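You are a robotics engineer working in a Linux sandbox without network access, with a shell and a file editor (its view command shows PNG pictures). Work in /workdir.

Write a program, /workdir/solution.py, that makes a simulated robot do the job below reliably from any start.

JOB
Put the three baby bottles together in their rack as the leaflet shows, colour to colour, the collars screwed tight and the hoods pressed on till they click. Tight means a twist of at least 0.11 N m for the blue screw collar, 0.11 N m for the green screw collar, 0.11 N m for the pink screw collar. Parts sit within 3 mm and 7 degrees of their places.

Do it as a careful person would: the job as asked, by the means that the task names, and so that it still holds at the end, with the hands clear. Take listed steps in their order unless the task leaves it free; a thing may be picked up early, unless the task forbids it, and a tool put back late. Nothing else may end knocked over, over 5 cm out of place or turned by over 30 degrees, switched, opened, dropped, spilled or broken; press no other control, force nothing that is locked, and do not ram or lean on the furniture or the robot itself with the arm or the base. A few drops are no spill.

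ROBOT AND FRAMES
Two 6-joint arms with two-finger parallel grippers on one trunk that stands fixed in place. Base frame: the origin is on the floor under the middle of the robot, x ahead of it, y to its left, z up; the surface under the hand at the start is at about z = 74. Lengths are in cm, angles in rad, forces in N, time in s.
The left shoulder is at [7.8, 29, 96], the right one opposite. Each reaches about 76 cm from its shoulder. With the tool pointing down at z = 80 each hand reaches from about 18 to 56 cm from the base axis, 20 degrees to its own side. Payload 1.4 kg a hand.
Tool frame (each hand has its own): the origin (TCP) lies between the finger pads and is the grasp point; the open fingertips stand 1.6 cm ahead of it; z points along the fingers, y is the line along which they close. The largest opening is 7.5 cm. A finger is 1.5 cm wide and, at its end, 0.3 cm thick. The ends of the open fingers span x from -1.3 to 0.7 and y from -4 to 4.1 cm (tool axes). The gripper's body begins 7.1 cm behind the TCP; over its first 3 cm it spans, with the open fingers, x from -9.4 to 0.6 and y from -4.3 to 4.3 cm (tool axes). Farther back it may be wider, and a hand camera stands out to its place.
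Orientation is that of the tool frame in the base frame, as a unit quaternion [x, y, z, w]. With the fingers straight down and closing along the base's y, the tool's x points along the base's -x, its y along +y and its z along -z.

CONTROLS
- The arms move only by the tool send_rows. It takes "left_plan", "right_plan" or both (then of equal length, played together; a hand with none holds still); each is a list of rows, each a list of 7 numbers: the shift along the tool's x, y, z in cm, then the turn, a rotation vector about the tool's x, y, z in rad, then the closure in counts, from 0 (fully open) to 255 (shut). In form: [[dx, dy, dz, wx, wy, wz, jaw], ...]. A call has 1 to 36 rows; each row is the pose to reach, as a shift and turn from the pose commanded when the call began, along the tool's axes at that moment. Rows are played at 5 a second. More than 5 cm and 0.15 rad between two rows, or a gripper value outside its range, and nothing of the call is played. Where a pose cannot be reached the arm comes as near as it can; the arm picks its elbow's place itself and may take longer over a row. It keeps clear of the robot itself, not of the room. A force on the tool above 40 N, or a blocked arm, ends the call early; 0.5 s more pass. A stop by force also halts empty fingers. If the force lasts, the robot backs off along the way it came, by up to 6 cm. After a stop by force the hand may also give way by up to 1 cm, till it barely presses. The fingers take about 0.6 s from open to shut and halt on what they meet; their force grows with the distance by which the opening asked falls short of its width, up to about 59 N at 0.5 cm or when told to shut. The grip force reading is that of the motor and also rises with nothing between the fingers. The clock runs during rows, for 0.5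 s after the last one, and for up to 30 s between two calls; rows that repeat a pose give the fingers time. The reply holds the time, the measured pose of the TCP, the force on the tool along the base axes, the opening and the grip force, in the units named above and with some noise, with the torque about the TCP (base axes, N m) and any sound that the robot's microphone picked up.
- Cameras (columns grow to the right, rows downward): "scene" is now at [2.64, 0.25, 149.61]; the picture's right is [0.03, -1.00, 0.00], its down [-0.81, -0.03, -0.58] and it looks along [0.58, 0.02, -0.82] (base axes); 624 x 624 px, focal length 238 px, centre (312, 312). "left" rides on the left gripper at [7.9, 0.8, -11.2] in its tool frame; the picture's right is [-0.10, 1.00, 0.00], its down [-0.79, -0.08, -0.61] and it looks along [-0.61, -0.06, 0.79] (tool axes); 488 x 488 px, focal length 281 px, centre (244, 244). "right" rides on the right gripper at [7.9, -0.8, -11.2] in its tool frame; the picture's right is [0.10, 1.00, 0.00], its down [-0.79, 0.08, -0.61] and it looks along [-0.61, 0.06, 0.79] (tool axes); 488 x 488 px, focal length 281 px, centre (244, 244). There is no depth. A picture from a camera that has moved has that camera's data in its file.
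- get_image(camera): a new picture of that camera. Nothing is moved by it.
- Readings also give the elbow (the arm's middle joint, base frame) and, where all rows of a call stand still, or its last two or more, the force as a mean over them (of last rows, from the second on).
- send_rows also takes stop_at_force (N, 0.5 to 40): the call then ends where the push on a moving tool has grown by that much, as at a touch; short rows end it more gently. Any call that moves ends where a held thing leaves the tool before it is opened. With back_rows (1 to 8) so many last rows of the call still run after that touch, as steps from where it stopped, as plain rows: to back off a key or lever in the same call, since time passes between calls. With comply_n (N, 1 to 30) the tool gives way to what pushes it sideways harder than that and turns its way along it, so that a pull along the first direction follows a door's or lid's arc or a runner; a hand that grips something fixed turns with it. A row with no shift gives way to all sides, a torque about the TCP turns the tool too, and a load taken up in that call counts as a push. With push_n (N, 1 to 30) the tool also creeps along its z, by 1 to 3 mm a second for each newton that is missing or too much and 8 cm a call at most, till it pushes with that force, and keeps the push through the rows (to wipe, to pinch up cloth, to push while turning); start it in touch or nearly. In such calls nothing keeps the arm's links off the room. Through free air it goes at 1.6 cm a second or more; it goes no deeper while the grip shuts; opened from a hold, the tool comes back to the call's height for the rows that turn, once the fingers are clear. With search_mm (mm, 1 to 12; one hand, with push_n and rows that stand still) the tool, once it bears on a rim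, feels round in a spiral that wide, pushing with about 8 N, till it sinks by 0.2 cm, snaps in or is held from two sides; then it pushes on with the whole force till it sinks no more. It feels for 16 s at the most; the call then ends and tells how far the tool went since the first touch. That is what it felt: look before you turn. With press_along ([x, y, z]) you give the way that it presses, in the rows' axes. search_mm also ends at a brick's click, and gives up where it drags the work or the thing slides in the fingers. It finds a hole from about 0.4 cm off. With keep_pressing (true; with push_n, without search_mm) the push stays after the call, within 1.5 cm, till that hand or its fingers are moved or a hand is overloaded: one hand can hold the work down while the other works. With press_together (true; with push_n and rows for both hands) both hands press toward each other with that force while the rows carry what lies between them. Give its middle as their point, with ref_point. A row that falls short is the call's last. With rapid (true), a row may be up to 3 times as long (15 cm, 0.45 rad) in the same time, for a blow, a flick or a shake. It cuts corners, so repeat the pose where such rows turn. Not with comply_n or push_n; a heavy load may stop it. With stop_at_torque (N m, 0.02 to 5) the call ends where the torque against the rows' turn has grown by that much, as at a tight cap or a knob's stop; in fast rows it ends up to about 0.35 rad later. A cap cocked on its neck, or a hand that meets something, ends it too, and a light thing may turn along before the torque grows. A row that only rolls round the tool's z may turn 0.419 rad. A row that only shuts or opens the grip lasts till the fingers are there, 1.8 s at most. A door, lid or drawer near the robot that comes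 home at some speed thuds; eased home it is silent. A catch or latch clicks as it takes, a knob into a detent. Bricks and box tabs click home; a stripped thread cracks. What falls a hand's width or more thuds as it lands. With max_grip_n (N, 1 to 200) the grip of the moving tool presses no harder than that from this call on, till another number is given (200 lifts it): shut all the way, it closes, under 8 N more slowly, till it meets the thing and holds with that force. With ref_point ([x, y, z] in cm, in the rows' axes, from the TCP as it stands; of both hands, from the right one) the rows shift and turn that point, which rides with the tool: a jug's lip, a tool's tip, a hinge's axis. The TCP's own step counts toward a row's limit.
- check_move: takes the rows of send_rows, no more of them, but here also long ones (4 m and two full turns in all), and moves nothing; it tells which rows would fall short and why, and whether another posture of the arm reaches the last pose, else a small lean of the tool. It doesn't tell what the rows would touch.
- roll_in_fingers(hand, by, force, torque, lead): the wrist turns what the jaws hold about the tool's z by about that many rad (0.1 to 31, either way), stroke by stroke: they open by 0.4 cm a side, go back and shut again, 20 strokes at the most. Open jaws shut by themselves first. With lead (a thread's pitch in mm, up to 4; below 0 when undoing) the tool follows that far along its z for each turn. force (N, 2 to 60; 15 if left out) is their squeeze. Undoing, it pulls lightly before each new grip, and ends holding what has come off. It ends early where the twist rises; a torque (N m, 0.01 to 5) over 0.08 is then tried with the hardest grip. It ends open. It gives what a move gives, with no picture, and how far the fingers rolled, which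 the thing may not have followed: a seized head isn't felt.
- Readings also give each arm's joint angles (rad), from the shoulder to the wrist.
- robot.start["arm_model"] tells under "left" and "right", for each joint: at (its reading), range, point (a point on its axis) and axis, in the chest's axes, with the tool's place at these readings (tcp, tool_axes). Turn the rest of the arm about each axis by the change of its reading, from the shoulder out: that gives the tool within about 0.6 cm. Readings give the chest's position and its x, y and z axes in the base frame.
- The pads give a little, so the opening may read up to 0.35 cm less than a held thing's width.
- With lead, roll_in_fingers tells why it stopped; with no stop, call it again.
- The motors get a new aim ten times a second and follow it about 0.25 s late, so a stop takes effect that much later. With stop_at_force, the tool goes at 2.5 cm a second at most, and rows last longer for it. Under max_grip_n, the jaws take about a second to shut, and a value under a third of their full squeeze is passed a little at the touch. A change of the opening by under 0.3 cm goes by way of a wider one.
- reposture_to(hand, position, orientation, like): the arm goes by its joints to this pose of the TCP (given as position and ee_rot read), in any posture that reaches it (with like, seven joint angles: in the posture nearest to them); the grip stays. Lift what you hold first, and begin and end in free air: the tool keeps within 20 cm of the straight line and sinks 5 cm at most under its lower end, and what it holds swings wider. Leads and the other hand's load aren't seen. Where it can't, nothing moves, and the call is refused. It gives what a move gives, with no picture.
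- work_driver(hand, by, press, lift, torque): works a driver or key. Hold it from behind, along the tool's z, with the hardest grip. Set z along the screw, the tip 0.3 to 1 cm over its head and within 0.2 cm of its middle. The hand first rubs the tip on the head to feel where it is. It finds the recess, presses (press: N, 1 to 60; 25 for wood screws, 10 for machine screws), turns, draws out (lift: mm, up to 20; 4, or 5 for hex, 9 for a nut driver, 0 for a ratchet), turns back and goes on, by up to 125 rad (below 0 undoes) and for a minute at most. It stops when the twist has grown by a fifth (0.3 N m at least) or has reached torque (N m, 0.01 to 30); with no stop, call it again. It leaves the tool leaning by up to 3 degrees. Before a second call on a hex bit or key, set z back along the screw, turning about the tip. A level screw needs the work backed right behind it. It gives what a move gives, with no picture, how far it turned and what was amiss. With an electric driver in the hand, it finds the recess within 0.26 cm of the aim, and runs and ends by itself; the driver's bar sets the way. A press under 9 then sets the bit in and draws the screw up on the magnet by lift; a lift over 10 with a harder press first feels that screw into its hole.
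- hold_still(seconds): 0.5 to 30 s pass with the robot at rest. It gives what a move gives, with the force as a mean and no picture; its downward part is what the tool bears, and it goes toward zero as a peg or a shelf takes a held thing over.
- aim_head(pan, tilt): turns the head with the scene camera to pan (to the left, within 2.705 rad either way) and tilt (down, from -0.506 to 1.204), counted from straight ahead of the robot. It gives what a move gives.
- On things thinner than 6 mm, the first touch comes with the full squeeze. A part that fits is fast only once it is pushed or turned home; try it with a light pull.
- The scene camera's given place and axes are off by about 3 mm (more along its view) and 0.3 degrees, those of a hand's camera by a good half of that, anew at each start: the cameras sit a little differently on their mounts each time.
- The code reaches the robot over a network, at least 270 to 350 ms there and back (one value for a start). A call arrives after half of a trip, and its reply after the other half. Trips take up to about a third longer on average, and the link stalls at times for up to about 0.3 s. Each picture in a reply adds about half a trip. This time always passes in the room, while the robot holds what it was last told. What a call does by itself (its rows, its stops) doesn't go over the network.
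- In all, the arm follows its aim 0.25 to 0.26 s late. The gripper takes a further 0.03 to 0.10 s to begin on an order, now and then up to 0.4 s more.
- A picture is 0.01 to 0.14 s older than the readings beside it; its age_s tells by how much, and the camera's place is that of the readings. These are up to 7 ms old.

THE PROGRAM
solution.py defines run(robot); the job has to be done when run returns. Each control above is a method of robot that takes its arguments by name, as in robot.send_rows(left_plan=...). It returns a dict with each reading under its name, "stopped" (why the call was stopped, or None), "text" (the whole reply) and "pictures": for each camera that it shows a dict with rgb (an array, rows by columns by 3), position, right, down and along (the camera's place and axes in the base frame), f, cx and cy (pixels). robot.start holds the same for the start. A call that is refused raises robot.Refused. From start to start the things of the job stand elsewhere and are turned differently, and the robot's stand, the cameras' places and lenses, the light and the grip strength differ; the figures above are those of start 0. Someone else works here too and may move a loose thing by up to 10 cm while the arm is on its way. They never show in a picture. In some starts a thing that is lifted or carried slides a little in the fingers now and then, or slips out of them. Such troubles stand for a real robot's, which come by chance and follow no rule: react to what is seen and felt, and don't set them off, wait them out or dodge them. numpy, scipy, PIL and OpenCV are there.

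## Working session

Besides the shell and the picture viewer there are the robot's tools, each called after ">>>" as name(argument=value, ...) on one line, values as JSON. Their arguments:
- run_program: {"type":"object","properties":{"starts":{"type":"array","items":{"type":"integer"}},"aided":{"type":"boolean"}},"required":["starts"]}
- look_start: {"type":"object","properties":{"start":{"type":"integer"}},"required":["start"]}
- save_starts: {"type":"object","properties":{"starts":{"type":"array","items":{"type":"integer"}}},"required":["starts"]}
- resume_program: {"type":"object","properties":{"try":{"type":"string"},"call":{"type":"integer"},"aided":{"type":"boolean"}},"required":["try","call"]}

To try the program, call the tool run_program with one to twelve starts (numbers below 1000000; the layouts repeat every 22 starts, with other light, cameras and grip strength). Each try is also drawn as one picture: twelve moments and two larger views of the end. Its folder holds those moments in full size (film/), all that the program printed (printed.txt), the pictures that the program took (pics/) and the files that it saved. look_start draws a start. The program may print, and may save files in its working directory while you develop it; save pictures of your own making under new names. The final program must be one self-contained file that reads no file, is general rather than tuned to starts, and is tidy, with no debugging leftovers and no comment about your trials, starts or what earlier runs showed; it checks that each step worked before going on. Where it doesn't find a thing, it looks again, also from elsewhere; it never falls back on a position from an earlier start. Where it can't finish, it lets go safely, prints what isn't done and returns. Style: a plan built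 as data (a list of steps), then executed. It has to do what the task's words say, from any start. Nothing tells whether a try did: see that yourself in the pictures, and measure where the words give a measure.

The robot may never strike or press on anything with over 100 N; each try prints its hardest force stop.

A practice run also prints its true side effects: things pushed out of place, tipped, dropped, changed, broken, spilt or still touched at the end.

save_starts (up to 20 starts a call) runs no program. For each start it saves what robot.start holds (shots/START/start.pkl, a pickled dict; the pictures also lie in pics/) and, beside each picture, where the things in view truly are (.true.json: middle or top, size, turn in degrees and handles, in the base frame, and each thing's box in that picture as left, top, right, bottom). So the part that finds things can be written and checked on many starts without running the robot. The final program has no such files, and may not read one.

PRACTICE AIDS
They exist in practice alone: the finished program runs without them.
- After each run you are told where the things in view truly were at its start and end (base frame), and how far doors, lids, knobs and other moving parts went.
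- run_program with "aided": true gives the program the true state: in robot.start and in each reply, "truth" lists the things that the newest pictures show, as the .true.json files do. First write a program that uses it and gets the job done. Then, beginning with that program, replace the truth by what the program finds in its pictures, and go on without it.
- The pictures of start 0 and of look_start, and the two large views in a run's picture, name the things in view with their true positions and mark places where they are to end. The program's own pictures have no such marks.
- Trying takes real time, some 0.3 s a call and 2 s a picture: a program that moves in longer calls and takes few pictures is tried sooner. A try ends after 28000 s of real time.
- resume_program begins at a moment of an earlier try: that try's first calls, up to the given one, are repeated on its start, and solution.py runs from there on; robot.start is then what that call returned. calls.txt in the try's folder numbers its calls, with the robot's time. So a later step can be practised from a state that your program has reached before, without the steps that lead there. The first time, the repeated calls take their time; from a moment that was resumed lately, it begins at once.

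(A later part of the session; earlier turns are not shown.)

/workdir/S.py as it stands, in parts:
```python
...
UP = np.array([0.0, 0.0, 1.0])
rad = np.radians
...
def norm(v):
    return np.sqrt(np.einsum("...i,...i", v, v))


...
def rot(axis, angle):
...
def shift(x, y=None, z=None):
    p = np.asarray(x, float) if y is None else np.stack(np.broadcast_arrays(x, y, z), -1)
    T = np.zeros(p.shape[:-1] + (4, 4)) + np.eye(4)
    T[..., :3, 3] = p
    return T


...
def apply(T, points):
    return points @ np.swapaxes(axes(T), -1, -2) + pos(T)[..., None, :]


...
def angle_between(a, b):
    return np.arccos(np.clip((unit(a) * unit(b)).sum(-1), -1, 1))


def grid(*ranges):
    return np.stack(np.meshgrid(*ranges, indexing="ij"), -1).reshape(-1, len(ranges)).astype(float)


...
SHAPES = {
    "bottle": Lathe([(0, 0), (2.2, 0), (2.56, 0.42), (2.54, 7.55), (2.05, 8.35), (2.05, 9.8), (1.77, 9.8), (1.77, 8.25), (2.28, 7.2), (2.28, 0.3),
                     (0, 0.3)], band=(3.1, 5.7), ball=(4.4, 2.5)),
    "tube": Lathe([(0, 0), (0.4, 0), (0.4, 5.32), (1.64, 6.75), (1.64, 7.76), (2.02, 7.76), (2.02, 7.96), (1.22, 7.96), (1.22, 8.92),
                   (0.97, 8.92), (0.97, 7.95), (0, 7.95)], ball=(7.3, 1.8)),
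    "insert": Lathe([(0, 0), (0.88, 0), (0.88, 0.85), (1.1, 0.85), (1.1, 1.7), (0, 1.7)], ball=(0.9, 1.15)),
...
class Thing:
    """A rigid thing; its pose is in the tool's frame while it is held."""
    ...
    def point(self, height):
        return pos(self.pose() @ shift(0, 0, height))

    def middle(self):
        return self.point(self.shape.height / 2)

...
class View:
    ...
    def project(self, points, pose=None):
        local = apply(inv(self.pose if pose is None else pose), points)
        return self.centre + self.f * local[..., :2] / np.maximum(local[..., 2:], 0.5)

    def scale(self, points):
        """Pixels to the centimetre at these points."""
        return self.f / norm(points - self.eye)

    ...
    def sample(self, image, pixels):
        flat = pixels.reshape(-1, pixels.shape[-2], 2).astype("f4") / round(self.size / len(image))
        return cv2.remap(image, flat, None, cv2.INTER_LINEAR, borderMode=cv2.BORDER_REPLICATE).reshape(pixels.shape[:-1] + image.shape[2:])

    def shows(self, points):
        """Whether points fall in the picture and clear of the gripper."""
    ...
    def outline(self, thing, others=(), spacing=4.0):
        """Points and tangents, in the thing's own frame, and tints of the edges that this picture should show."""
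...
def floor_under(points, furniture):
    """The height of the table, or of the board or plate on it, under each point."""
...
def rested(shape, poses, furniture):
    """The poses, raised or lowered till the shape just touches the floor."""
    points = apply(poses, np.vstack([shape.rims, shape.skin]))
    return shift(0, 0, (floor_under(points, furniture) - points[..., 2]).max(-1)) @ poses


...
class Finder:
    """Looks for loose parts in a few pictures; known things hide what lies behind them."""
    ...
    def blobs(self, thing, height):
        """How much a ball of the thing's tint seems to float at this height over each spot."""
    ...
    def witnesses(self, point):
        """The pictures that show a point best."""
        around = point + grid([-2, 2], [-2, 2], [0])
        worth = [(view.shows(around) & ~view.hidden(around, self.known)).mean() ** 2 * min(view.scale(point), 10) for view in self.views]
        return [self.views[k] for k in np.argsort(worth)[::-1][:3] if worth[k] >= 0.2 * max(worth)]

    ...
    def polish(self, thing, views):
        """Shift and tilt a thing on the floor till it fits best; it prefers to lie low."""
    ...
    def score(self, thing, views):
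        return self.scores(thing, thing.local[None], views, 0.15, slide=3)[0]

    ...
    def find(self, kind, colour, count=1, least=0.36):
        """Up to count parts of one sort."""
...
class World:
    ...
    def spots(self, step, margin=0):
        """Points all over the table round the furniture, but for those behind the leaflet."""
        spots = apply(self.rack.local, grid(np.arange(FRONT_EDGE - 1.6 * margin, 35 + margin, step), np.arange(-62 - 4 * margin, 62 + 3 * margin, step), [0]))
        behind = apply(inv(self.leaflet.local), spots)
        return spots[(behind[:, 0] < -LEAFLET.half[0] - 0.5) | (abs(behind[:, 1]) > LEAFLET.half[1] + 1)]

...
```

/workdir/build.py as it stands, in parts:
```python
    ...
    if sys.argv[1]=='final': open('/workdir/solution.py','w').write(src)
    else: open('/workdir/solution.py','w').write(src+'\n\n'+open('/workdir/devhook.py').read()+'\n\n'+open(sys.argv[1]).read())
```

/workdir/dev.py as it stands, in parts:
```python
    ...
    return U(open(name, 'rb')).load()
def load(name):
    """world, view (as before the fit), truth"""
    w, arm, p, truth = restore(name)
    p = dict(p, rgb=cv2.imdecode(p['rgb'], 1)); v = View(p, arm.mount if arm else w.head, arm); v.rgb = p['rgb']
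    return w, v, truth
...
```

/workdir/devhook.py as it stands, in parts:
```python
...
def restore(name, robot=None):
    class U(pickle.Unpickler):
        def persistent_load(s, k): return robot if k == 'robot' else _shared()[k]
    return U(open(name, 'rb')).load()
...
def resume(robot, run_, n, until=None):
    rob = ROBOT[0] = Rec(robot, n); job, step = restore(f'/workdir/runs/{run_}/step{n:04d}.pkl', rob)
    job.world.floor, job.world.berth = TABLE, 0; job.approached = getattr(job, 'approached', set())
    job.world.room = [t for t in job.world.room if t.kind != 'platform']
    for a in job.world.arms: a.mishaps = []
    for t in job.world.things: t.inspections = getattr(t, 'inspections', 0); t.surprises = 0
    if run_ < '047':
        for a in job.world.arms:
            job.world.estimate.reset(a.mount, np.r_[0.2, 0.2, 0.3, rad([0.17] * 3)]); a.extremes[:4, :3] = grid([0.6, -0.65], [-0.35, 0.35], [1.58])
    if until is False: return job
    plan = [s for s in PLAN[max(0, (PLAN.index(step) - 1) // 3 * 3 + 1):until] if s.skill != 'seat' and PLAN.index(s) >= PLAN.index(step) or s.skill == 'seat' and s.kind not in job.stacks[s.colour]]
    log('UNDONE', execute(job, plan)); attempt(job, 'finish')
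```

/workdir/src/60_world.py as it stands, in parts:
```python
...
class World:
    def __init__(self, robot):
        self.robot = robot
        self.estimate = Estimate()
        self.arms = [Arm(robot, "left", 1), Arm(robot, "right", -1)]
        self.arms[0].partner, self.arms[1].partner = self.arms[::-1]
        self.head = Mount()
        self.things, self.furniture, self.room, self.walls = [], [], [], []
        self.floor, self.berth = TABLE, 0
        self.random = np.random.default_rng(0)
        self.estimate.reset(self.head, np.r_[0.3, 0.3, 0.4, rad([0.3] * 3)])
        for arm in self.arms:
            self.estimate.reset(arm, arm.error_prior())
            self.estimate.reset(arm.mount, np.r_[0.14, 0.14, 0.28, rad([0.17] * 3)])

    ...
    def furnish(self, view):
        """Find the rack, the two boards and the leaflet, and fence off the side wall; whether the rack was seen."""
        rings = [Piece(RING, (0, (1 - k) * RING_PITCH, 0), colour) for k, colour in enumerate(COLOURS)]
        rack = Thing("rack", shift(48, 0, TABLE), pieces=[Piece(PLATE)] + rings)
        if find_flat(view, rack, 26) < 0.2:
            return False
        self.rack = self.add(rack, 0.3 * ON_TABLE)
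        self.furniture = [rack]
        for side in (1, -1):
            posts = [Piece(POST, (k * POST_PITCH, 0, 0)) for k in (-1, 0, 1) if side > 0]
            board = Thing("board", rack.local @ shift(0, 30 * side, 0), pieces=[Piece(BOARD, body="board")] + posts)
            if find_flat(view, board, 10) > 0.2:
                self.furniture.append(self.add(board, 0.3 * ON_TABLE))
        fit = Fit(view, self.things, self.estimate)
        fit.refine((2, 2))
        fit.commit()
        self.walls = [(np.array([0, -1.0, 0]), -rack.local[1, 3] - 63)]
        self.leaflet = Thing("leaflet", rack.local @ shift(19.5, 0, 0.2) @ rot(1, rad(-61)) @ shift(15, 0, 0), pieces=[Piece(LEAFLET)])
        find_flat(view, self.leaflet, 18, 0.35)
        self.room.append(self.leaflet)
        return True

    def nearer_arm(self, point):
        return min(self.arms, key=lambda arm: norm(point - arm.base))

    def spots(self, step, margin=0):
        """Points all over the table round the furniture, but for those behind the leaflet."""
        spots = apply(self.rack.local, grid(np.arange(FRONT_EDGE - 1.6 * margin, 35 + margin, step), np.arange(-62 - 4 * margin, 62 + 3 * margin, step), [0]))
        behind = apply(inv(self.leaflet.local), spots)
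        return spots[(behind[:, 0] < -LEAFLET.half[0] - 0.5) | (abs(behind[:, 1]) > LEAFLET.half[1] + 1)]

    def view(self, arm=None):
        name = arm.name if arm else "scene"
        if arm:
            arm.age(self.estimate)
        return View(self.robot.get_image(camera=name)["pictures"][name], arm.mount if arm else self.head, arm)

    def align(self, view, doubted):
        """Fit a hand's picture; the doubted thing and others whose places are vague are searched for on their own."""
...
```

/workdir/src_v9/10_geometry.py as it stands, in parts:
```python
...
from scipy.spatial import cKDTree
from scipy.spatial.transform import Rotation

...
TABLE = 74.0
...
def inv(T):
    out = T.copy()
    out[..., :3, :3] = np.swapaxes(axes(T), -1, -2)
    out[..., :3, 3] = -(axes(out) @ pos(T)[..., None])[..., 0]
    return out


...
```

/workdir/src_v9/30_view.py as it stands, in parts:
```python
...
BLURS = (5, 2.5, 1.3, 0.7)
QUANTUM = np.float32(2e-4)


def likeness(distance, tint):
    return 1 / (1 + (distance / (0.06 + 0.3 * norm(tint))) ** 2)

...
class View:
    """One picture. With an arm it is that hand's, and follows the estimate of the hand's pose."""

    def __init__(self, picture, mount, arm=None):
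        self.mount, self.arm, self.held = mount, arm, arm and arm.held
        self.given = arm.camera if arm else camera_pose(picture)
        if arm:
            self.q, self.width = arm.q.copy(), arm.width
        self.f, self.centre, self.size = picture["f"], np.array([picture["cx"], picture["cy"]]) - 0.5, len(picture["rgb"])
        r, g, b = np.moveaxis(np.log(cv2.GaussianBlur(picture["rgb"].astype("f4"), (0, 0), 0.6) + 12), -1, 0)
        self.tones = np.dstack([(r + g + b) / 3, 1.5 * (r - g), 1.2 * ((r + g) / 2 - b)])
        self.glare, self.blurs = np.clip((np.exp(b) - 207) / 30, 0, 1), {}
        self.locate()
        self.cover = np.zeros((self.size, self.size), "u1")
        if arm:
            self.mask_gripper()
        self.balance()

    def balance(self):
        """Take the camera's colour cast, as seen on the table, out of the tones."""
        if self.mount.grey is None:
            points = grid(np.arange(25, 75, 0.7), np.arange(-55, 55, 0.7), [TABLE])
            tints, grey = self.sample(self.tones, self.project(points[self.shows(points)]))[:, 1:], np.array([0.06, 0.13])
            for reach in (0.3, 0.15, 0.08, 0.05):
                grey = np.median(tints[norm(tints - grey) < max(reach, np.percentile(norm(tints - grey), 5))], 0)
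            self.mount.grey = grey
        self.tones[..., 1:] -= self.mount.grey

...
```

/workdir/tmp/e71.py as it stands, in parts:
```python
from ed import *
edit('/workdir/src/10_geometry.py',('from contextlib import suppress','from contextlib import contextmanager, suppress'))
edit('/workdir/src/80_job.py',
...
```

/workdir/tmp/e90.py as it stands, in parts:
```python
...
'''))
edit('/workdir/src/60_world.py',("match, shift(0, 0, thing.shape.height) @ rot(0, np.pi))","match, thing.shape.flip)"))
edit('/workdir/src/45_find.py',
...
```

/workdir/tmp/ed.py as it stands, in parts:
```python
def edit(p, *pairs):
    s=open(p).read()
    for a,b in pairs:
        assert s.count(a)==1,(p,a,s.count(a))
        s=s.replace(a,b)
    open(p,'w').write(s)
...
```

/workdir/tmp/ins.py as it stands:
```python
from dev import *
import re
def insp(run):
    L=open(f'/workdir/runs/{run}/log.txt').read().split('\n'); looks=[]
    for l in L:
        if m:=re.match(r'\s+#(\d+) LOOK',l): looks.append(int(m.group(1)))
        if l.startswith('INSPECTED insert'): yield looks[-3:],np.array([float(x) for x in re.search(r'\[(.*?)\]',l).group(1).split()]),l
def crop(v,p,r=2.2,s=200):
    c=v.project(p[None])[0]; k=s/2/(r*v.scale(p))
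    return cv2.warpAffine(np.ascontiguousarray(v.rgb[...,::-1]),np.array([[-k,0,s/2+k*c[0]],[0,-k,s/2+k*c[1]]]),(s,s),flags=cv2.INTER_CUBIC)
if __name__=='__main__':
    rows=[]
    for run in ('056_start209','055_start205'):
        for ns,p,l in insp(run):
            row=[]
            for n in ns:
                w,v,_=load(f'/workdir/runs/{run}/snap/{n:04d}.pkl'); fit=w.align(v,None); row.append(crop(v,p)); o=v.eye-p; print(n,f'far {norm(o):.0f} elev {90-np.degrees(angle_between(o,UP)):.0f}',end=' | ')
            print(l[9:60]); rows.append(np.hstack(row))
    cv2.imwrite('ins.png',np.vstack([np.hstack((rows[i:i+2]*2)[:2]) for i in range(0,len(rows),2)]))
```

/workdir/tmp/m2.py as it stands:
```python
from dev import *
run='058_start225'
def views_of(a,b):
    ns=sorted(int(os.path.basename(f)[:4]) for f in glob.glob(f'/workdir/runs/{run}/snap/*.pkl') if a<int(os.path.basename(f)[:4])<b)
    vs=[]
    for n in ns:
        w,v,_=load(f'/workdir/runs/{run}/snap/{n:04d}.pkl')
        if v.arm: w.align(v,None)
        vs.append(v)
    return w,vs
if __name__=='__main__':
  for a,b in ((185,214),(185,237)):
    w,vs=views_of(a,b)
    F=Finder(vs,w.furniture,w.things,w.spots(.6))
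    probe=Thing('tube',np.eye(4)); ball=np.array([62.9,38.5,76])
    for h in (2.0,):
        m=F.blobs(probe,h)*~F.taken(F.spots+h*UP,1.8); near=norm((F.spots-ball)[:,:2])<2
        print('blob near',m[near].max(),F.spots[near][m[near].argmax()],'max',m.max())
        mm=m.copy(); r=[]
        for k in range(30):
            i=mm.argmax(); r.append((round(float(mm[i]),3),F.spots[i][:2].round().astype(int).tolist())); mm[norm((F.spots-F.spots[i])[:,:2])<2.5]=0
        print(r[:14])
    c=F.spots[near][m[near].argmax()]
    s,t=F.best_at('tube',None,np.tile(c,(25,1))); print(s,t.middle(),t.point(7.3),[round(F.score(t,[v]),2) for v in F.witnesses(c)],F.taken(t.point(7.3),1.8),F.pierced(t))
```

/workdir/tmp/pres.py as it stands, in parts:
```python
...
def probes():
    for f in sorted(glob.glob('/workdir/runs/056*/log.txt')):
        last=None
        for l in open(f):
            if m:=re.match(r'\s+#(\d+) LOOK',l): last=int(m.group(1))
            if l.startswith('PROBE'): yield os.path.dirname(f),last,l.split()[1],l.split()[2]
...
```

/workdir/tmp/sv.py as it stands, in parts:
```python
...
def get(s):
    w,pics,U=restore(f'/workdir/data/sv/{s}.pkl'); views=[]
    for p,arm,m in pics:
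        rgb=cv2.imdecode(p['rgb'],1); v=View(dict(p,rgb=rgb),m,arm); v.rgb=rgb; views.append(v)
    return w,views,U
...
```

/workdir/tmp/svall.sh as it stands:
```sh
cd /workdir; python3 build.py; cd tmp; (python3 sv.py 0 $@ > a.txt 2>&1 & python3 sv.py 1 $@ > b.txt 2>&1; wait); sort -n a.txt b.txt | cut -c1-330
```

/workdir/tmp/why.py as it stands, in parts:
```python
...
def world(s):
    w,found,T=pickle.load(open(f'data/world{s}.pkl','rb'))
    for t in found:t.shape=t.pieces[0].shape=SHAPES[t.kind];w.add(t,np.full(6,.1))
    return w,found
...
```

```bash
cd /workdir/tmp && cat > m4.py <<'EOF'
from m2 import *
from ins import crop
w,vs=views_of(185,237)
F=Finder(vs,w.furniture,w.things,w.spots(.6))
c=np.array([63.,38.4,74]); views=[v for v in vs if v.shows(c[None]+2*UP)[0] and v.arm]
t=Thing('tube',rested(SHAPES['tube'],shift(c)@rot(2,rad(176))@rot(1,rad(78.5))@shift(0,0,-7.3),w.furniture))
ims=[]
for v in views:
    p=t.middle(); im=crop(v,p,7,400); cc=v.project(p[None])[0]; k=200/(7*v.scale(p))
    for a,b in 200-k*(v.project(apply(t.local,v.outline(t,[],3)[0]))-cc): im[int(b):int(b)+2,int(a):int(a)+2]=(0,255,255)
    ims.append(im)
while len(ims)%3: ims.append(ims[0]*0)
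cv2.imwrite('m1.png',np.vstack([np.hstack(ims[i:i+3]) for i in range(0,len(ims),3)]))
EOF
python3 m4.py | cut -c1-400
```

```text
(no output)
```

View /workdir/tmp/m1.png

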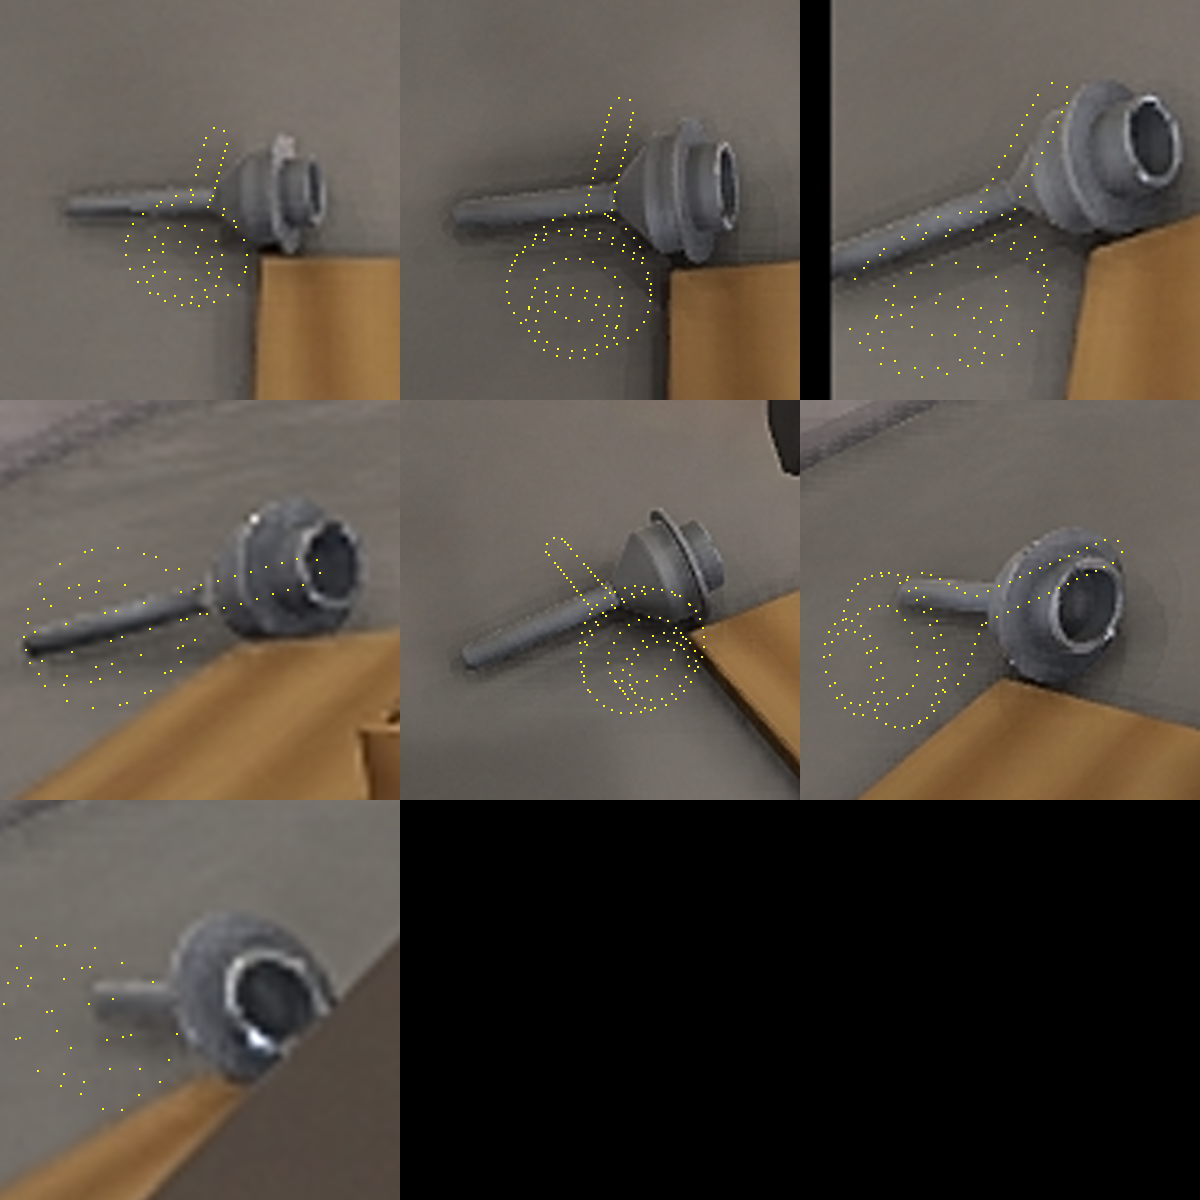

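```bash
cd /workdir/tmp && cat > m3.py <<'EOF'
from m2 import *
w,vs=views_of(185,237)
F=Finder(vs,w.furniture,w.things,w.spots(.6))
c=np.array([65.6,35.4,74]); views=F.witnesses(c+2*UP); print([vs.index(v) for v in views])
t=Thing('tube',rested(SHAPES['tube'],shift(c)@rot(2,rad(-94))@rot(1,rad(78.5))@shift(0,0,-7.3),w.furniture))
print(t.middle(),F.score(t,views)); print(F.polish(t,views),t.middle(),t.point(7.3),np.degrees(angle_between(t.local[:3,2],UP)),[round(F.score(t,[v]),2) for v in vs if v.shows(c[None])[0]])
probe=Thing('tube',np.eye(4)); m=F.blobs(probe,2.0)
near=norm((F.spots-c)[:,:2])<4.5
P=F.spots[near]; xs=np.unique((P[:,0]-P[:,0].min())/.6+.5)//1
G=np.full((17,17),np.nan)
for p,v in zip(P,m[near]): G[int(round((p[0]-c[0])/.6))+8,int(round((p[1]-c[1])/.6))+8]=v
print(np.nan_to_num(G*100).astype(int))
ob=Finder.best_at
def ba(s,k,col,cs):
    r=ob(s,k,col,cs)
    if norm(cs[0][:2]-c[:2])<6: print('try',cs[0],cs[-1],round(r[0],2),r[1].middle(),r[1].point(7.3))
    return r
Finder.best_at=ba
print(F.find('tube',None))
EOF
python3 m3.py | cut -c1-400
```

```text
[16, 17, 4]
[65.79 38.18 75.32] 0.29726206293591906
0.32002832366126704 [65.73 38.52 75.32] [65.53 35.75 75.89] 78.50000000002332 [np.float64(0.23), np.float64(0.31), np.float64(0.31), np.float64(0.29), np.float64(0.35), np.float64(0.33), np.float64(0.24), np.float64(0.27), np.float64(0.33)]
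[[ 0  0  0  0  0  0  0  0  0  0  0  0  0  0  0  0  0]
 [ 0  0  0  0  0 -2  0  0  6 10 16 16  0  0  0  0  0]
 [ 0  0  0  0 -2 -4 -3 -3  0  8 19 19 16  0  0  0  0]
 [ 0  0  8  8  4  0 -4 -3 -2  2 15 19 17 10  0  0  0]
 [ 0  0 24 22 17 12  7  1 -2  0  7 11  9  4  0  0  0]
 [ 0 20 23 24 17 12  9  2 -1  0  2  4  3 -1 -5  0  0]
 [ 0 30 33 30 23 18 13  8  2 -2 -1 -1 -2 -3 -5 -7  0]
 [ 0 22 25 21 13 10  6  3 -1 -4 -5 -3 -3 -3 -5 -5  0]
 [ 0 13 17 14  6  4  2  0  0 -4 -5 -2 -2  0  0  0  0]
 [ 0  8 11 12  4 -1 -1 -2 -2 -2 -2  0  1  5  8  8  0]
 [ 0  6  7 11  7  0 -4 -5 -4 -2 -1  2  6 12 16  0  0]
 [ 0  0  6  7 10  3 -3 -5 -4 -3 -2  3 10 16 18  0  0]
 [ 0  0  6  6  8  9  3 -1 -2 -1  0  6 11 11  0  0  0]
 [ 0  0  0  6  8 10 11  6  3  2  4  8  9  0  0  0  0]
 [ 0  0  0  0  6  8 10 11  9  6  8  8  0  0  0  0  0]
 [ 0  0  0  0  0  0  0 10 11  0  0  0  0  0  0  0  0]
 [ 0  0  0  0  0  0  0  0  0  0  0  0  0  0  0  0  0]]
try [64.66 31.91 74.  ] [65.26 31.92 74.  ] 0.2 [63.75 30.79 75.87] [64.97 33.36 75.97]
try [64.68 29.51 74.  ] [65.27 31.32 74.  ] 0.16 [64.77 27.76 75.3 ] [65.16 30.51 75.88]
try [62.84 37.3  74.  ] [62.84 37.3  74.  ] 0.22 [59.69 37.29 75.29] [62.44 37.71 75.86]
try [62.24 37.3  74.  ] [62.23 37.9  74.  ] 0.21 [59.63 37.25 75.3 ] [62.37 37.73 75.88]
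[]
```

```bash
cd /workdir/tmp && cat > m5.py <<'EOF'
from m2 import *
w,vs=views_of(185,237)
c=np.array([65.55,35.75,74])
t=Thing('tube',rested(SHAPES['tube'],shift(c)@rot(2,rad(-94))@rot(1,rad(78.5))@shift(0,0,-7.3),w.furniture))
for v in vs:
    if v.shows(c[None])[0]:
        ball=t.point(7.0)+grid([-.6,0,.6],[-.6,0,.6],[0]); stem=np.array([t.point(h) for h in np.linspace(.5,5,8)]); tab=c+grid([3.5,5],[-2,0,2,4,6],[0])
        print(v.arm.name if v.arm else 'scene',v.mount.grey,*[np.median(v.sample(v.tones,v.project(P)),0) for P in (ball,stem,tab)])
EOF
python3 m5.py | cut -c1-400; cat sv.py
```

```text
scene [0.14 0.19] [ 4.62 -0.18 -0.24] [ 4.69 -0.17 -0.23] [ 4.68 -0.11 -0.11]
left [0.17 0.19] [ 4.69 -0.17 -0.24] [ 4.46 -0.14 -0.12] [ 4.7  -0.11 -0.11]
left [0.17 0.19] [ 4.63 -0.17 -0.2 ] [ 4.72 -0.16 -0.21] [ 4.75 -0.1  -0.09]
left [0.17 0.19] [ 4.59 -0.17 -0.22] [ 4.59 -0.17 -0.22] [ 4.7  -0.09 -0.09]
left [0.17 0.19] [ 4.76 -0.18 -0.25] [ 4.74 -0.18 -0.25] [ 4.75 -0.1  -0.1 ]
left [0.17 0.19] [ 4.48 -0.17 -0.26] [ 4.58 -0.17 -0.22] [ 4.7  -0.13 -0.17]
scene [0.14 0.19] [ 4.63 -0.19 -0.24] [ 4.69 -0.18 -0.22] [ 4.68 -0.11 -0.11]
left [0.17 0.19] [ 4.62 -0.15 -0.19] [ 4.75 -0.18 -0.23] [ 4.71 -0.1  -0.09]
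left [0.17 0.19] [ 4.58 -0.19 -0.27] [ 4.8  -0.18 -0.25] [ 4.72 -0.1  -0.1 ]
from dev import *
import time
def get(s):
    w,pics,U=restore(f'/workdir/data/sv/{s}.pkl'); views=[]
    for p,arm,m in pics:
        rgb=cv2.imdecode(p['rgb'],1); v=View(dict(p,rgb=rgb),m,arm); v.rgb=rgb; views.append(v)
    return w,views,U
def all_starts(): return sorted(int(os.path.basename(f)[:-4]) for f in glob.glob('/workdir/data/sv/*.pkl'))
def do(s):
    w,views,U=get(s); t0=time.time(); F=Finder(views,w.furniture,w.things,w.spots(0.6)); found=[]
    for (k,c),n in PARTS.items(): found+=F.find(k,c,n,0.42)
    out=[];used=set()
    for t in found:
        m=[(i,u) for i,u in enumerate(U) if kind_of(u['name'])==t.kind and norm(t.middle()-u['centre'])<2.2]
        F.known.remove(t); sc=F.score(t,F.witnesses(t.middle())); F.known.append(t)
        tilt=np.degrees(angle_between(t.local[:3,2],UP))
        if not m and t.colour=='pink' and t.kind!='bottle' and sc>0.55: continue
        if not m: out.append(f'FALSE? {t}{t.middle()[:2].round()} t{tilt:.0f} s{sc:.2f}')
        else:
            used.add(m[0][0]);u=m[0][1]
            if abs(tilt-u['tilt'])>20 or (t.kind!='bottle' and u['tilt']>20 and u['tilt']<160 and angle_between(t.local[:3,2],true_pose(u)[:3,2])>0.4): out.append(f'pose {t}{t.middle()[:2].round()} t{tilt:.0f}/{u["tilt"]}')
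            elif sc<0.48: out.append(f'weak {t} {sc:.2f}')
    out+=[f"MISSED {u['name']}{u['centre']} t{u['tilt']}" for i,u in enumerate(U) if i not in used]
    print(s,f'{len(found)}/{len(U)} {time.time()-t0:.0f}s',*out,sep=' | ',flush=True)
if __name__=='__main__':
    for s in ([int(a) for a in sys.argv[2:]] or all_starts())[int(sys.argv[1])::2]: do(s)
```

```bash
cd /workdir/tmp && cat > m6.py <<'EOF'
from dev import *
runs=sorted(glob.glob('/workdir/runs/058*'))+sorted(glob.glob('/workdir/runs/056*'))[:2]
ims=[]
for r in runs:
    f=sorted(glob.glob(r+'/snap/*.pkl'))[0]; w,v,_=load(f)
    X,Y=np.meshgrid(np.arange(90,20,-.4),np.arange(75,-75,-.4),indexing='ij'); P=np.stack([X,Y,0*X+74],-1)
    px=v.project(P); T=v.sample(v.tones,px)
    a=np.clip(128+T[...,1:]*600,0,255).astype('u1'); im=np.dstack([255-a[...,1],0*a[...,0]+128,a[...,0]])
    cv2.putText(im,r[-8:]+str(v.mount.grey),(5,14),0,.45,(255,255,255))
    ims.append(np.vstack([im,v.sample(v.rgb[...,::-1].copy(),px)]) if '225' in r else im)
big=[i for i in ims if len(i)>200][0]; ims=[i for i in ims if len(i)<200]+[big[:175],big[175:]]
while len(ims)%3: ims.append(ims[0]*0)
cv2.imwrite('m1.png',np.vstack([np.hstack(ims[i:i+3]) for i in range(0,len(ims),3)]))
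EOF
python3 m6.py | cut -c1-400
```

```text
(no output)
```

View /workdir/tmp/m1.png

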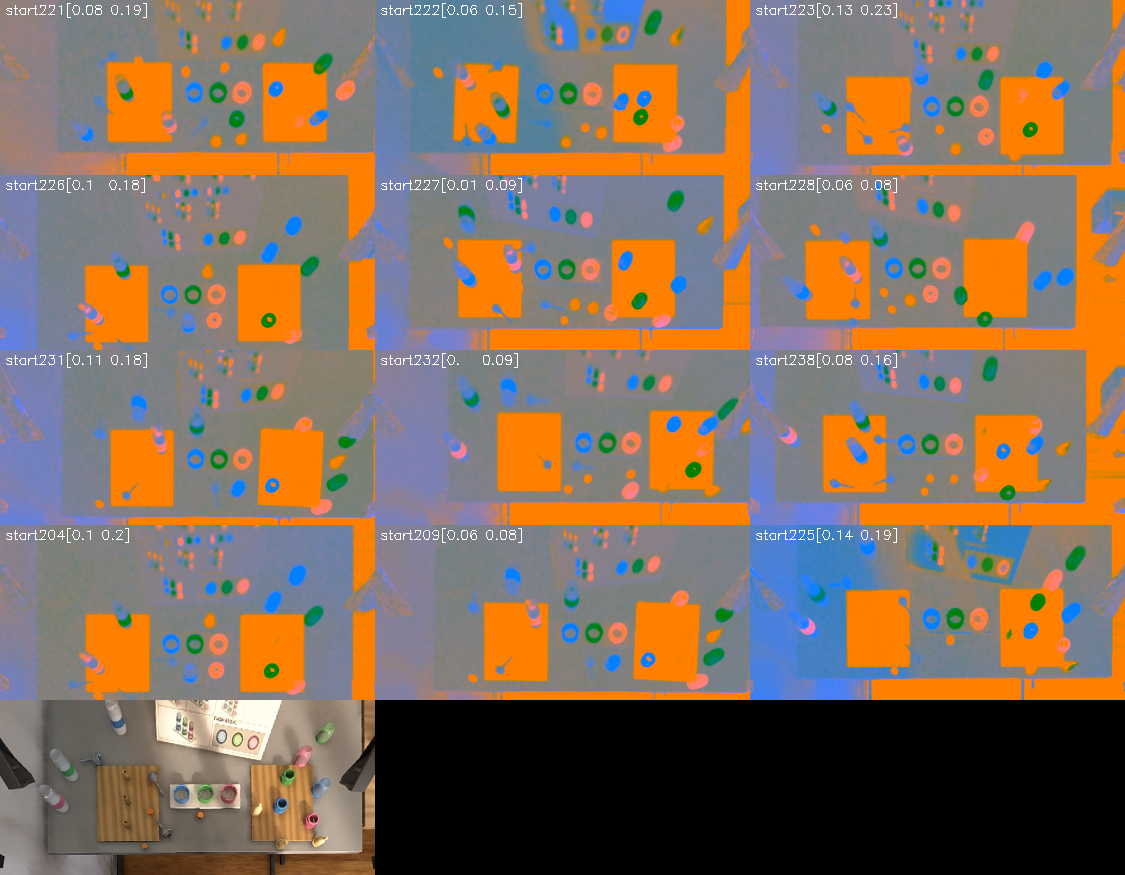

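```bash
cd /workdir && head -24 src/10_geometry.py && grep -ln "View(" tmp/*.py dev.py | grep -v "tmp/e[0-9]" | tr '\n' ' '; cat > tmp/e91.py <<'EOF'
import sys; sys.path.insert(0,'/workdir/tmp')
from ed import *
edit('/workdir/src/30_view.py',
('''QUANTUM = np.float32(2e-4)
''','''QUANTUM = np.float32(2e-4)

# A map of the table: where a cell (column, row, 1) lies, and how many rows and columns there are.
MAP, MAP_SIZE = np.array([[0, 4, 16], [4, 0, -80], [0, 0, TABLE], [0, 0, 1]]), (20, 41)
'''),
("def __init__(self, picture, mount, arm=None):","def __init__(self, picture, shade, mount, arm=None):"),
("        self.balance()\n","        self.balance(shade)\n"),
('''    def balance(self):
        """Take the camera's colour cast, as seen on the table, out of the tones."""
''','''    def balance(self, shade):
        """Take the tint of the light, from its map, and the camera's colour cast, as seen on the table, out of the tones."""
        lens = np.array([[self.f, 0, self.centre[0], 0], [0, self.f, self.centre[1], 0], [0, 0, 1, 0]])
        self.tones[..., 1:] -= cv2.warpPerspective(shade, lens @ inv(self.pose) @ MAP, (self.size, self.size), borderMode=cv2.BORDER_REPLICATE)
'''))
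edit('/workdir/src/60_world.py',
("        self.floor, self.berth = TABLE, 0\n        self.random","        self.floor, self.berth, self.shade = TABLE, 0, np.zeros((*MAP_SIZE, 2), \"f4\")\n        self.random"),
('''        self.room.append(self.leaflet)
        return True
''','''        self.room.append(self.leaflet)
        self.map_light(view)
        return True

    def map_light(self, view):
        """Map the tint of the bare table, which differs between sun and shade."""
        spots, cells = self.spots(1), grid(*map(np.arange, MAP_SIZE), [1])[:, [1, 0, 2]] @ MAP[:3].T
        tints = view.sample(view.tones, view.project(spots))[:, 1:]
        bare = view.shows(spots) & (floor_under(spots, self.furniture) == TABLE) & (norm(tints) < 0.25)
        self.shade += np.median(tints[bare][KDTree(spots[bare]).query(cells, 200)[1]], 1).reshape(self.shade.shape)
'''),
('["pictures"][name], arm.mount if arm','["pictures"][name], self.shade, arm.mount if arm'))
edit('/workdir/src/10_geometry.py',("from scipy.spatial.transform import","from scipy.spatial import KDTree\nfrom scipy.spatial.transform import"))
edit('/workdir/dev.py',("v = View(p, arm.mount if arm else w.head, arm)","v = View(p, getattr(w, 'shade', NOSHADE) if shade is None else shade, arm.mount if arm else w.head, arm)"),
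("def load(name):","NOSHADE = np.zeros((*MAP_SIZE, 2), 'f4')\ndef load(name, shade=None):"))
edit('/workdir/devhook.py',("job.world.floor, job.world.berth = TABLE, 0;","job.world.floor, job.world.berth = TABLE, 0; job.world.shade = getattr(job.world, 'shade', np.zeros((*MAP_SIZE, 2), 'f4'));"))
edit('/workdir/tmp/sv.py',('''    for p,arm,m in pics:
        rgb=cv2.imdecode(p['rgb'],1); v=View(dict(p,rgb=rgb),m,arm)''','''    w.shade=NOSHADE.copy(); p,arm,m=[x for x in pics if x[1] is None][0]
    w.map_light(View(dict(p,rgb=cv2.imdecode(p['rgb'],1)),w.shade,m))
    greys={}
    for p,arm,m in pics:
        if arm: m.grey=greys.get(arm.name)
        rgb=cv2.imdecode(p['rgb'],1); v=View(dict(p,rgb=rgb),w.shade,m,arm); greys[arm and arm.name]=m.grey'''))
EOF
python3 tmp/e91.py && python3 build.py && cd tmp && cat > m7.py <<'EOF'
from dev import *
def snaps(run,a,b): return sorted(n for f in glob.glob(f'/workdir/runs/{run}/snap/*.pkl') if a<=(n:=int(os.path.basename(f)[:4]))<b)
def views_of(run,a,b,use=True):
    ns=snaps(run,0,b); w0,v0,_=load(f'/workdir/runs/{run}/snap/{ns[0]:04d}.pkl'); w,_,_=load(f'/workdir/runs/{run}/snap/{ns[1]:04d}.pkl')
    w.shade=NOSHADE.copy()
    if use: w.map_light(v0)
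    shade=w.shade; greys={}; vs=[]
    for n in ns:
        w,arm,p,_=restore(f'/workdir/runs/{run}/snap/{n:04d}.pkl')
        if n<a and (not arm or arm.name in greys): continue
        if arm: arm.mount.grey=greys.get(arm.name)
        v=View(dict(p,rgb=cv2.imdecode(p['rgb'],1)),shade,arm.mount if arm else w.head,arm)
        if arm: greys[arm.name]=arm.mount.grey; w.align(v,None)
        if n>=a: vs.append(v)
    return w,vs,shade,greys
if __name__=='__main__':
  for run,a,b in (('058_start225',185,214),('058_start225',2,28),('058_start222',2,28),('058_start221',2,28)):
   for use in (False,True):
    w,vs,shade,greys=views_of(run,a,b,use)
    F=Finder(vs,w.furniture,[t for t in w.things if t.kind!='tube' or t.seated],w.spots(.6)); found=F.find('tube',None,3 if a<100 else 1); out=[]
    for t in found: F.known.remove(t); out.append(f'{t.middle()[:2]} {F.score(t,F.witnesses(t.middle())):.2f}'); F.known.append(t)
    print(run,a,use,greys,shade.min((0,1)),shade.max((0,1)),*out)
EOF
python3 m7.py | cut -c1-300
```

```text
from collections import Counter, namedtuple
from contextlib import contextmanager, suppress

import cv2
import numpy as np
from scipy.optimize import linear_sum_assignment
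from scipy.spatial import cKDTree
from scipy.spatial.transform import Rotation

cv2.setNumThreads(1)

# ---------------------------------------------------------------------------
# Poses are 4 x 4 matrices (cm); every helper takes whole stacks of them.
# ---------------------------------------------------------------------------

TABLE = 74.0
UP = np.array([0.0, 0.0, 1.0])
rad = np.radians


class Trouble(Exception):
    """A step did not go as it should."""


tmp/S_old.py tmp/f1.py tmp/g2.py tmp/hy3.py tmp/mask.py tmp/prof.py tmp/sv.py tmp/sv_cache.py dev.py 058_start225 185 False {'left': array([0.17, 0.19], dtype=float32), 'right': array([0.17, 0.2 ], dtype=float32)} [0. 0.] [0. 0.]
058_start225 185 True {'left': array([0.18, 0.2 ], dtype=float32), 'right': array([0.17, 0.19], dtype=float32)} [-0.12 -0.11] [0.02 0.03] [65.73 38.44] 0.64
058_start225 2 False {'left': array([0.17, 0.19], dtype=float32), 'right': array([0.17, 0.2 ], dtype=float32)} [0. 0.] [0. 0.] [55.19 11.95] 0.58 [38.37 10.02] 0.55 [ 50.81 -36.39] 0.38
058_start225 2 True {'left': array([0.18, 0.2 ], dtype=float32), 'right': array([0.17, 0.19], dtype=float32)} [-0.12 -0.11] [0.02 0.03] [65.66 38.55] 0.63 [55.23 11.91] 0.62 [38.41 10.06] 0.53
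058_start222 2 False {'left': array([0.17, 0.24], dtype=float32), 'right': array([0.16, 0.23], dtype=float32)} [0. 0.] [0. 0.] [35.66 37.53] 0.62 [60.33 27.55] 0.48 [40.32  9.02] 0.41
058_start222 2 True {'left': array([0.18, 0.24], dtype=float32), 'right': array([0.15, 0.22], dtype=float32)} [-0.07 -0.05] [0.02 0.02] [35.74 37.52] 0.56 [40.35  9.06] 0.54 [60.33 27.53] 0.43
058_start221 2 False {'left': array([0.1 , 0.18], dtype=float32), 'right': array([0.11, 0.21], dtype=float32)} [0. 0.] [0. 0.] [38.32 -4.25] 0.61 [46.01 31.91] 0.57 [64.45 31.59] 0.52
058_start221 2 True {'left': array([0.1 , 0.17], dtype=float32), 'right': array([0.11, 0.21], dtype=float32)} [-0.01 -0.02] [0.02 0.01] [38.31 -4.27] 0.61 [46.01 31.91] 0.55 [64.57 31.62] 0.51
```

```bash
cd /workdir && sed -i '/^from scipy.spatial import cKDTree$/d' src/10_geometry.py && sed -i 's/cKDTree/KDTree/g' src/*.py && grep -n "KDTree" src/*.py | cut -c1-140 && bash tmp/svall.sh > tmp/sv_after3.txt 2>&1; diff <(sed -E 's/ [0-9]+s//' tmp/sv_after2.txt) <(sed -E 's/ [0-9]+s//' tmp/sv_after3.txt) | grep '^[<>]' | cut -c1-220 | head -40; grep -cE "MISSED|FALSE" tmp/sv_after2.txt tmp/sv_after3.txt
```

```text
src/10_geometry.py:7:from scipy.spatial import KDTree
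src/60_world.py:61:        self.shade += np.median(tints[bare][KDTree(spots[bare]).query(cells, 200)[1]], 1).reshape(self.shade.shape)
src/70_planner.py:174:        others = KDTree(np.vstack([apply(other.pose() @ piece.offset, piece.shape.skin)[:, :2] for other in world.thin
< 1 | 17/16 | weak tube 0.45 | MISSED vent tube[64.2, 31.0, 75.3] t78
> 1 | 18/16
< 3 | 17/16 | MISSED bottle teat[27.0, -30.8, 76.8] t16
> 3 | 18/16 | weak teat 0.43
< 6 | 18/17 | pose tube[22. 25.] t84/84
< 7 | 18/16 | pose insert[62. 45.] t74/180 | weak tube 0.40
< 8 | 18/16 | weak tube 0.47
> 6 | 17/17 | MISSED vent tube[21.6, 25.0, 75.7] t84
> 7 | 18/16 | pose insert[62. 45.] t74/180 | weak tube 0.41
> 8 | 18/16
< 14 | 18/16 | weak tube 0.47
> 14 | 18/16 | weak tube 0.48
< 16 | 18/16 | weak teat 0.44
> 16 | 18/16 | weak teat 0.46
< 22 | 18/16 | FALSE? tube[27. 29.] t87 s0.35 | MISSED vent tube[33.4, 42.5, 75.3] t78
> 22 | 18/16
< 28 | 17/17 | MISSED vent tube[21.6, 25.0, 75.7] t84
> 28 | 17/17 | pose insert[21. 35.] t180/0 | MISSED vent tube[21.6, 25.0, 75.7] t84
< 36 | 18/16 | weak tube 0.46
< 50 | 18/17 | pose insert[21. 35.] t180/0 | pose tube[22. 25.] t85/84
< 55 | 18/17 | pose insert[58. 13.] t69/0 | weak teat 0.46 | weak teat 0.44
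< 63 | 18/16 | pose insert[62. 13.] t74/0 | pose insert[70. 60.] t74/0 | weak pink bottle 0.44
> 36 | 18/16 | weak tube 0.47
> 50 | 18/17 | pose insert[21. 35.] t180/0 | pose tube[22. 25.] t84/84
> 55 | 18/17 | pose insert[58. 13.] t59/0 | weak teat 0.46 | weak teat 0.44
> 63 | 18/16 | pose insert[62. 13.] t74/0 | pose insert[70. 60.] t74/0 | weak pink bottle 0.43
tmp/sv_after2.txt:4
tmp/sv_after3.txt:2
```

```bash
cd /workdir && L=runs/058_start238/log.txt; n=$(grep -n "^TROUBLE" $L | head -1 | cut -d: -f1); sed -n "$((n-95)),$((n+3))p" $L | grep -vE "^  #[0-9]+ t=" | cut -c1-170 | tail -60
```

```text
  #347 LOOK q=0.90 n=731 r dp [-0.12 -0.02 -0.12] dw [ 0.   0.4 -0.2] blue collar:[0.04 0.02 0.  ]/0d s0.88n196 pink hood:[-0.   -0.37 -0.04]/1d s0.83n29 
  #349 LOOK q=0.90 n=687 r dp [-0.    0.04  0.06] dw [-0.   0.1  0.1] blue collar:[-0.    0.02  0.  ]/0d s0.92n203 
  #352 closed 5.06 36.6
  #354 LOOK q=0.94 n=610 r dp [-0.1  -0.06 -0.02] dw [-0.1  0.1 -0.2] blue collar:[0.03 0.   0.  ]/0d s0.87n189 
SET_IN blue collar [ 48.56 -26.05  79.95] t1 right lean 48 w5.16 d0 final True fall 0.00 rest [51.33 12.28 84.06] t0
  #356 LOOK q=0.76 n=537 r dp [0.09 0.55 0.09] dw [0.  0.1 0.2] blue collar:[ 0.    0.01 -0.01]/0d s0.88n183 
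  #358 LOOK q=0.73 n=846 r dp [-0.08 -0.22 -0.4 ] dw [-0.6  0.2 -0.2] blue collar:[ 0.    0.   -0.01]/0d s0.84n174 
   DIP [0.24 0.82 1.39] offset [-0.06 -0.07  2.19]
   dipped [-0.17 -0.17  1.02]
  #367 LOOK q=0.81 n=810 r dp [-0.06 -0.02 -0.07] dw [-0.1  0.   0. ] blue collar:[ 0.    0.   -0.01]/0d s0.88n168 
   sits False blue collar [-0.22 -0.19  0.97] t1.1 0.35
   WRIGGLE
   second guess arm 0.57 -> kept
  #369 LOOK q=0.57 n=731 r dp [ 0.07 -0.09  0.05] dw [-0.1 -0.2 -0.1] blue collar:[ 0.    0.   -0.01]/0d s0.88n126 
   sits False blue collar [0.54 0.69 0.85] t1.9 0.35
   second guess arm 0.60 -> kept
   second guess blue collar 0.77 -> kept
  #372 LOOK q=0.60 n=753 r dp [-0.02  0.01  0.03] dw [-0.1 -0.1  0. ] blue collar:[ 0.   -0.   -0.01]/0d s0.77n185 
   DIP [0.53 1.1  1.68] offset [0.14 0.11 2.48]
   dipped [-0.05 -0.08  0.98]
  #377 LOOK q=0.72 n=797 r dp [-0.03  0.02 -0.08] dw [ 0.   0.  -0.1] blue collar:[ 0.  0. -0.]/0d s0.85n168 
   sits False blue collar [-0.08 -0.04  0.92] t0.8 0.35
   WRIGGLE
   second guess arm 0.65 -> kept
  #379 LOOK q=0.65 n=743 r dp [ 0.13 -0.16 -0.02] dw [-0.1 -0.   0. ] blue collar:[ 0.   -0.   -0.01]/0d s0.86n159 
   sits True blue collar [0.   0.03 0.03] t0.1 0.35
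   ENTER blue collar True
  #383 LOOK q=0.82 n=665 r dp [-0.1   0.05 -0.02] dw [-0.2  0.1 -0.1] blue collar:[ 0.01 -0.01  0.02]/0d s0.87n173 
   sits True blue collar [ 0.02 -0.01  0.02] t0.2
STEP seat collar green #383 t=641.6 cpu=55
PICK green collar [ 32.24 -27.59  75.98] t12 right lean 30 w5.06 d0 final True fall 0.00 rest [51.32  2.89 84.07] t0
  #386 LOOK q=0.88 n=606 r dp [ 0.08 -0.04  0.13] dw [ 0.1 -0.7 -0.1] green collar:[ 0.01 -0.29 -0.05]/1d s0.96n223 
   seek pink hood r13 -> 0.60 [ 39.07 -17.36  77.2 ] t0
PICK green collar [ 32.22 -27.88  75.93] t13 left lean 42 w5.06 d0 final True fall 0.00 rest [51.32  2.89 84.07] t0
  #389 LOOK q=0.91 n=456 l dp [-0.39 -0.13 -0.49] dw [ 0.6 -0.3 -0.5] green collar:[ 0.02  0.14 -0.03]/0d s0.88n209 
  #391 LOOK q=0.90 n=421 l dp [ 0.09  0.16 -0.16] dw [0.2 0.1 0.1] green collar:[-0.04  0.03  0.  ]/0d s0.87n218 
  #394 closed 5.01 36.6
  #396 LOOK q=0.96 n=362 l dp [ 0.02  0.   -0.  ] dw [ 0.1 -0.   0.1] green collar:[-0.03  0.01 -0.02]/1d s0.91n214 
SET_IN green collar [ 32.2  -27.58  79.59] t13 left lean 42 w5.11 d0 final True fall 0.00 rest [51.32  2.89 84.07] t0
  #398 LOOK q=0.80 n=970 l dp [0.1  0.2  0.26] dw [-0.4 -0.2  0.2] green collar:[ 0.01  0.   -0.  ]/0d s0.89n214 
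   second guess green collar 0.38 -> 0.62 TAKEN
  #400 LOOK q=0.73 n=1131 l dp [-0.1  -0.01 -0.1 ] dw [ 0.   0.1 -0. ] green collar:[ 0.64 -0.02  0.11]/10d s0.62n160 
   second guess green collar 0.63 -> kept
  #404 LOOK q=0.72 n=1015 l dp [-0.02 -0.    0.06] dw [-0.2 -0.2 -0. ] green collar:[-0. -0.  0.]/0d s0.63n160 
   DIP [0.75 1.32 1.9 ] offset [ 0.19 -0.12  2.7 ]
   dipped [-0.11  0.06  0.91]
   second guess arm 0.60 -> kept
   second guess green collar 0.60 -> kept
  #410 LOOK q=0.60 n=1060 l dp [-0.05  0.04 -0.01] dw [ 0.1  0.3 -0. ] green collar:[ 0.01 -0.   -0.  ]/0d s0.60n153 
   sits False green collar [-0.07  0.04  0.88] t5.4 0.35
   ENTER green collar False
   second guess green collar 0.63 -> 0.86 TAKEN
  #412 LOOK q=0.80 n=829 l dp [-0.08  0.08  0.07] dw [0.1 0.1 0.1] green collar:[-0.5   0.02  0.06]/10d s0.86n214 
TROUBLE seat collar green the green collar does not go into its seat
attempt:2212 < seat:1883 < set_in:2025
STEP free_hands #412 t=694.9 cpu=60
  #413 closed 4.98 34.3
```

```bash
cd /workdir && python3 - <<'EOF'
import cv2, numpy as np
ims=[cv2.imread(f'runs/058_start238/snap/{n:04d}.jpg')[250:800,230:780] for n in (398,400,410,412)]
cv2.imwrite('tmp/m1.png',np.vstack([np.hstack(ims[:2]),np.hstack(ims[2:])]))
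EOF
L=runs/058_start225/log.txt; n=$(grep -n "^TROUBLE seat hood" $L | head -1 | cut -d: -f1); sed -n "$((n-70)),$((n+1))p" $L | grep -vE "^  #[0-9]+ t=" | cut -c1-170 | tail -32
```

```text
  #881 LOOK q=0.64 n=654 r dp [-0.02 -0.04 -0.03] dw [-0.1  0.  -0. ] blue hood:[-0.  0.  0.]/0d s0.64n104 
   sits False blue hood [0.28 0.05 0.75] t1.0 0.42
   DIP [0.64 1.16 1.69] offset [0.25 0.22 1.49]
   dipped [0.2  0.15 0.75]
   second guess arm 0.65 -> kept
   second guess blue hood 0.64 -> kept
  #889 LOOK q=0.65 n=653 r dp [ 0.05 -0.03  0.  ] dw [-0.1 -0.1 -0. ] blue hood:[ 0.  0. -0.]/0d s0.64n105 
   sits False blue hood [0.25 0.1  0.75] t0.9 0.42
   WRIGGLE
   second guess arm 0.63 -> kept
   second guess blue hood 0.64 -> kept
  #891 LOOK q=0.63 n=651 r dp [-0.02 -0.01  0.02] dw [ 0.   0.1 -0.1] blue hood:[0. 0. 0.]/0d s0.64n106 
   sits False blue hood [0.44 0.11 0.73] t0.7 0.42
   second guess arm 0.64 -> kept
   second guess blue hood 0.66 -> kept
  #898 LOOK q=0.64 n=642 r dp [-0.03 -0.03  0.06] dw [-0.1 -0.   0. ] blue hood:[ 0.  0. -0.]/0d s0.66n105 
   DIP [1.03 1.55 2.08] offset [-0.07 -0.09  1.88]
   dipped [-0.14 -0.18  0.97]
   second guess arm 0.65 -> kept
   second guess blue hood 0.64 -> kept
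  #901 LOOK q=0.65 n=675 r dp [-0.06 -0.01 -0.03] dw [-0. -0. -0.] blue hood:[ 0.  0. -0.]/0d s0.64n106 
   sits False blue hood [-0.14 -0.18  0.94] t0.9 0.42
   WRIGGLE
   second guess arm 0.62 -> kept
   second guess blue hood 0.65 -> kept
  #903 LOOK q=0.62 n=637 r dp [-0.05 -0.04 -0.02] dw [ 0.1  0.2 -0. ] blue hood:[-0.  0.  0.]/0d s0.65n106 
   sits False blue hood [ 0.19 -0.08  0.73] t1.7 0.42
   ENTER blue hood False
   second guess blue hood 0.69 -> kept
  #906 LOOK q=0.88 n=354 r dp [-0.01  0.12  0.06] dw [-0.4 -0.1 -0.2] blue hood:[ 0. -0. -0.]/0d s0.69n106 
TROUBLE seat hood blue the blue hood does not go into its seat
attempt:2212 < seat:1883 < set_in:2025
```

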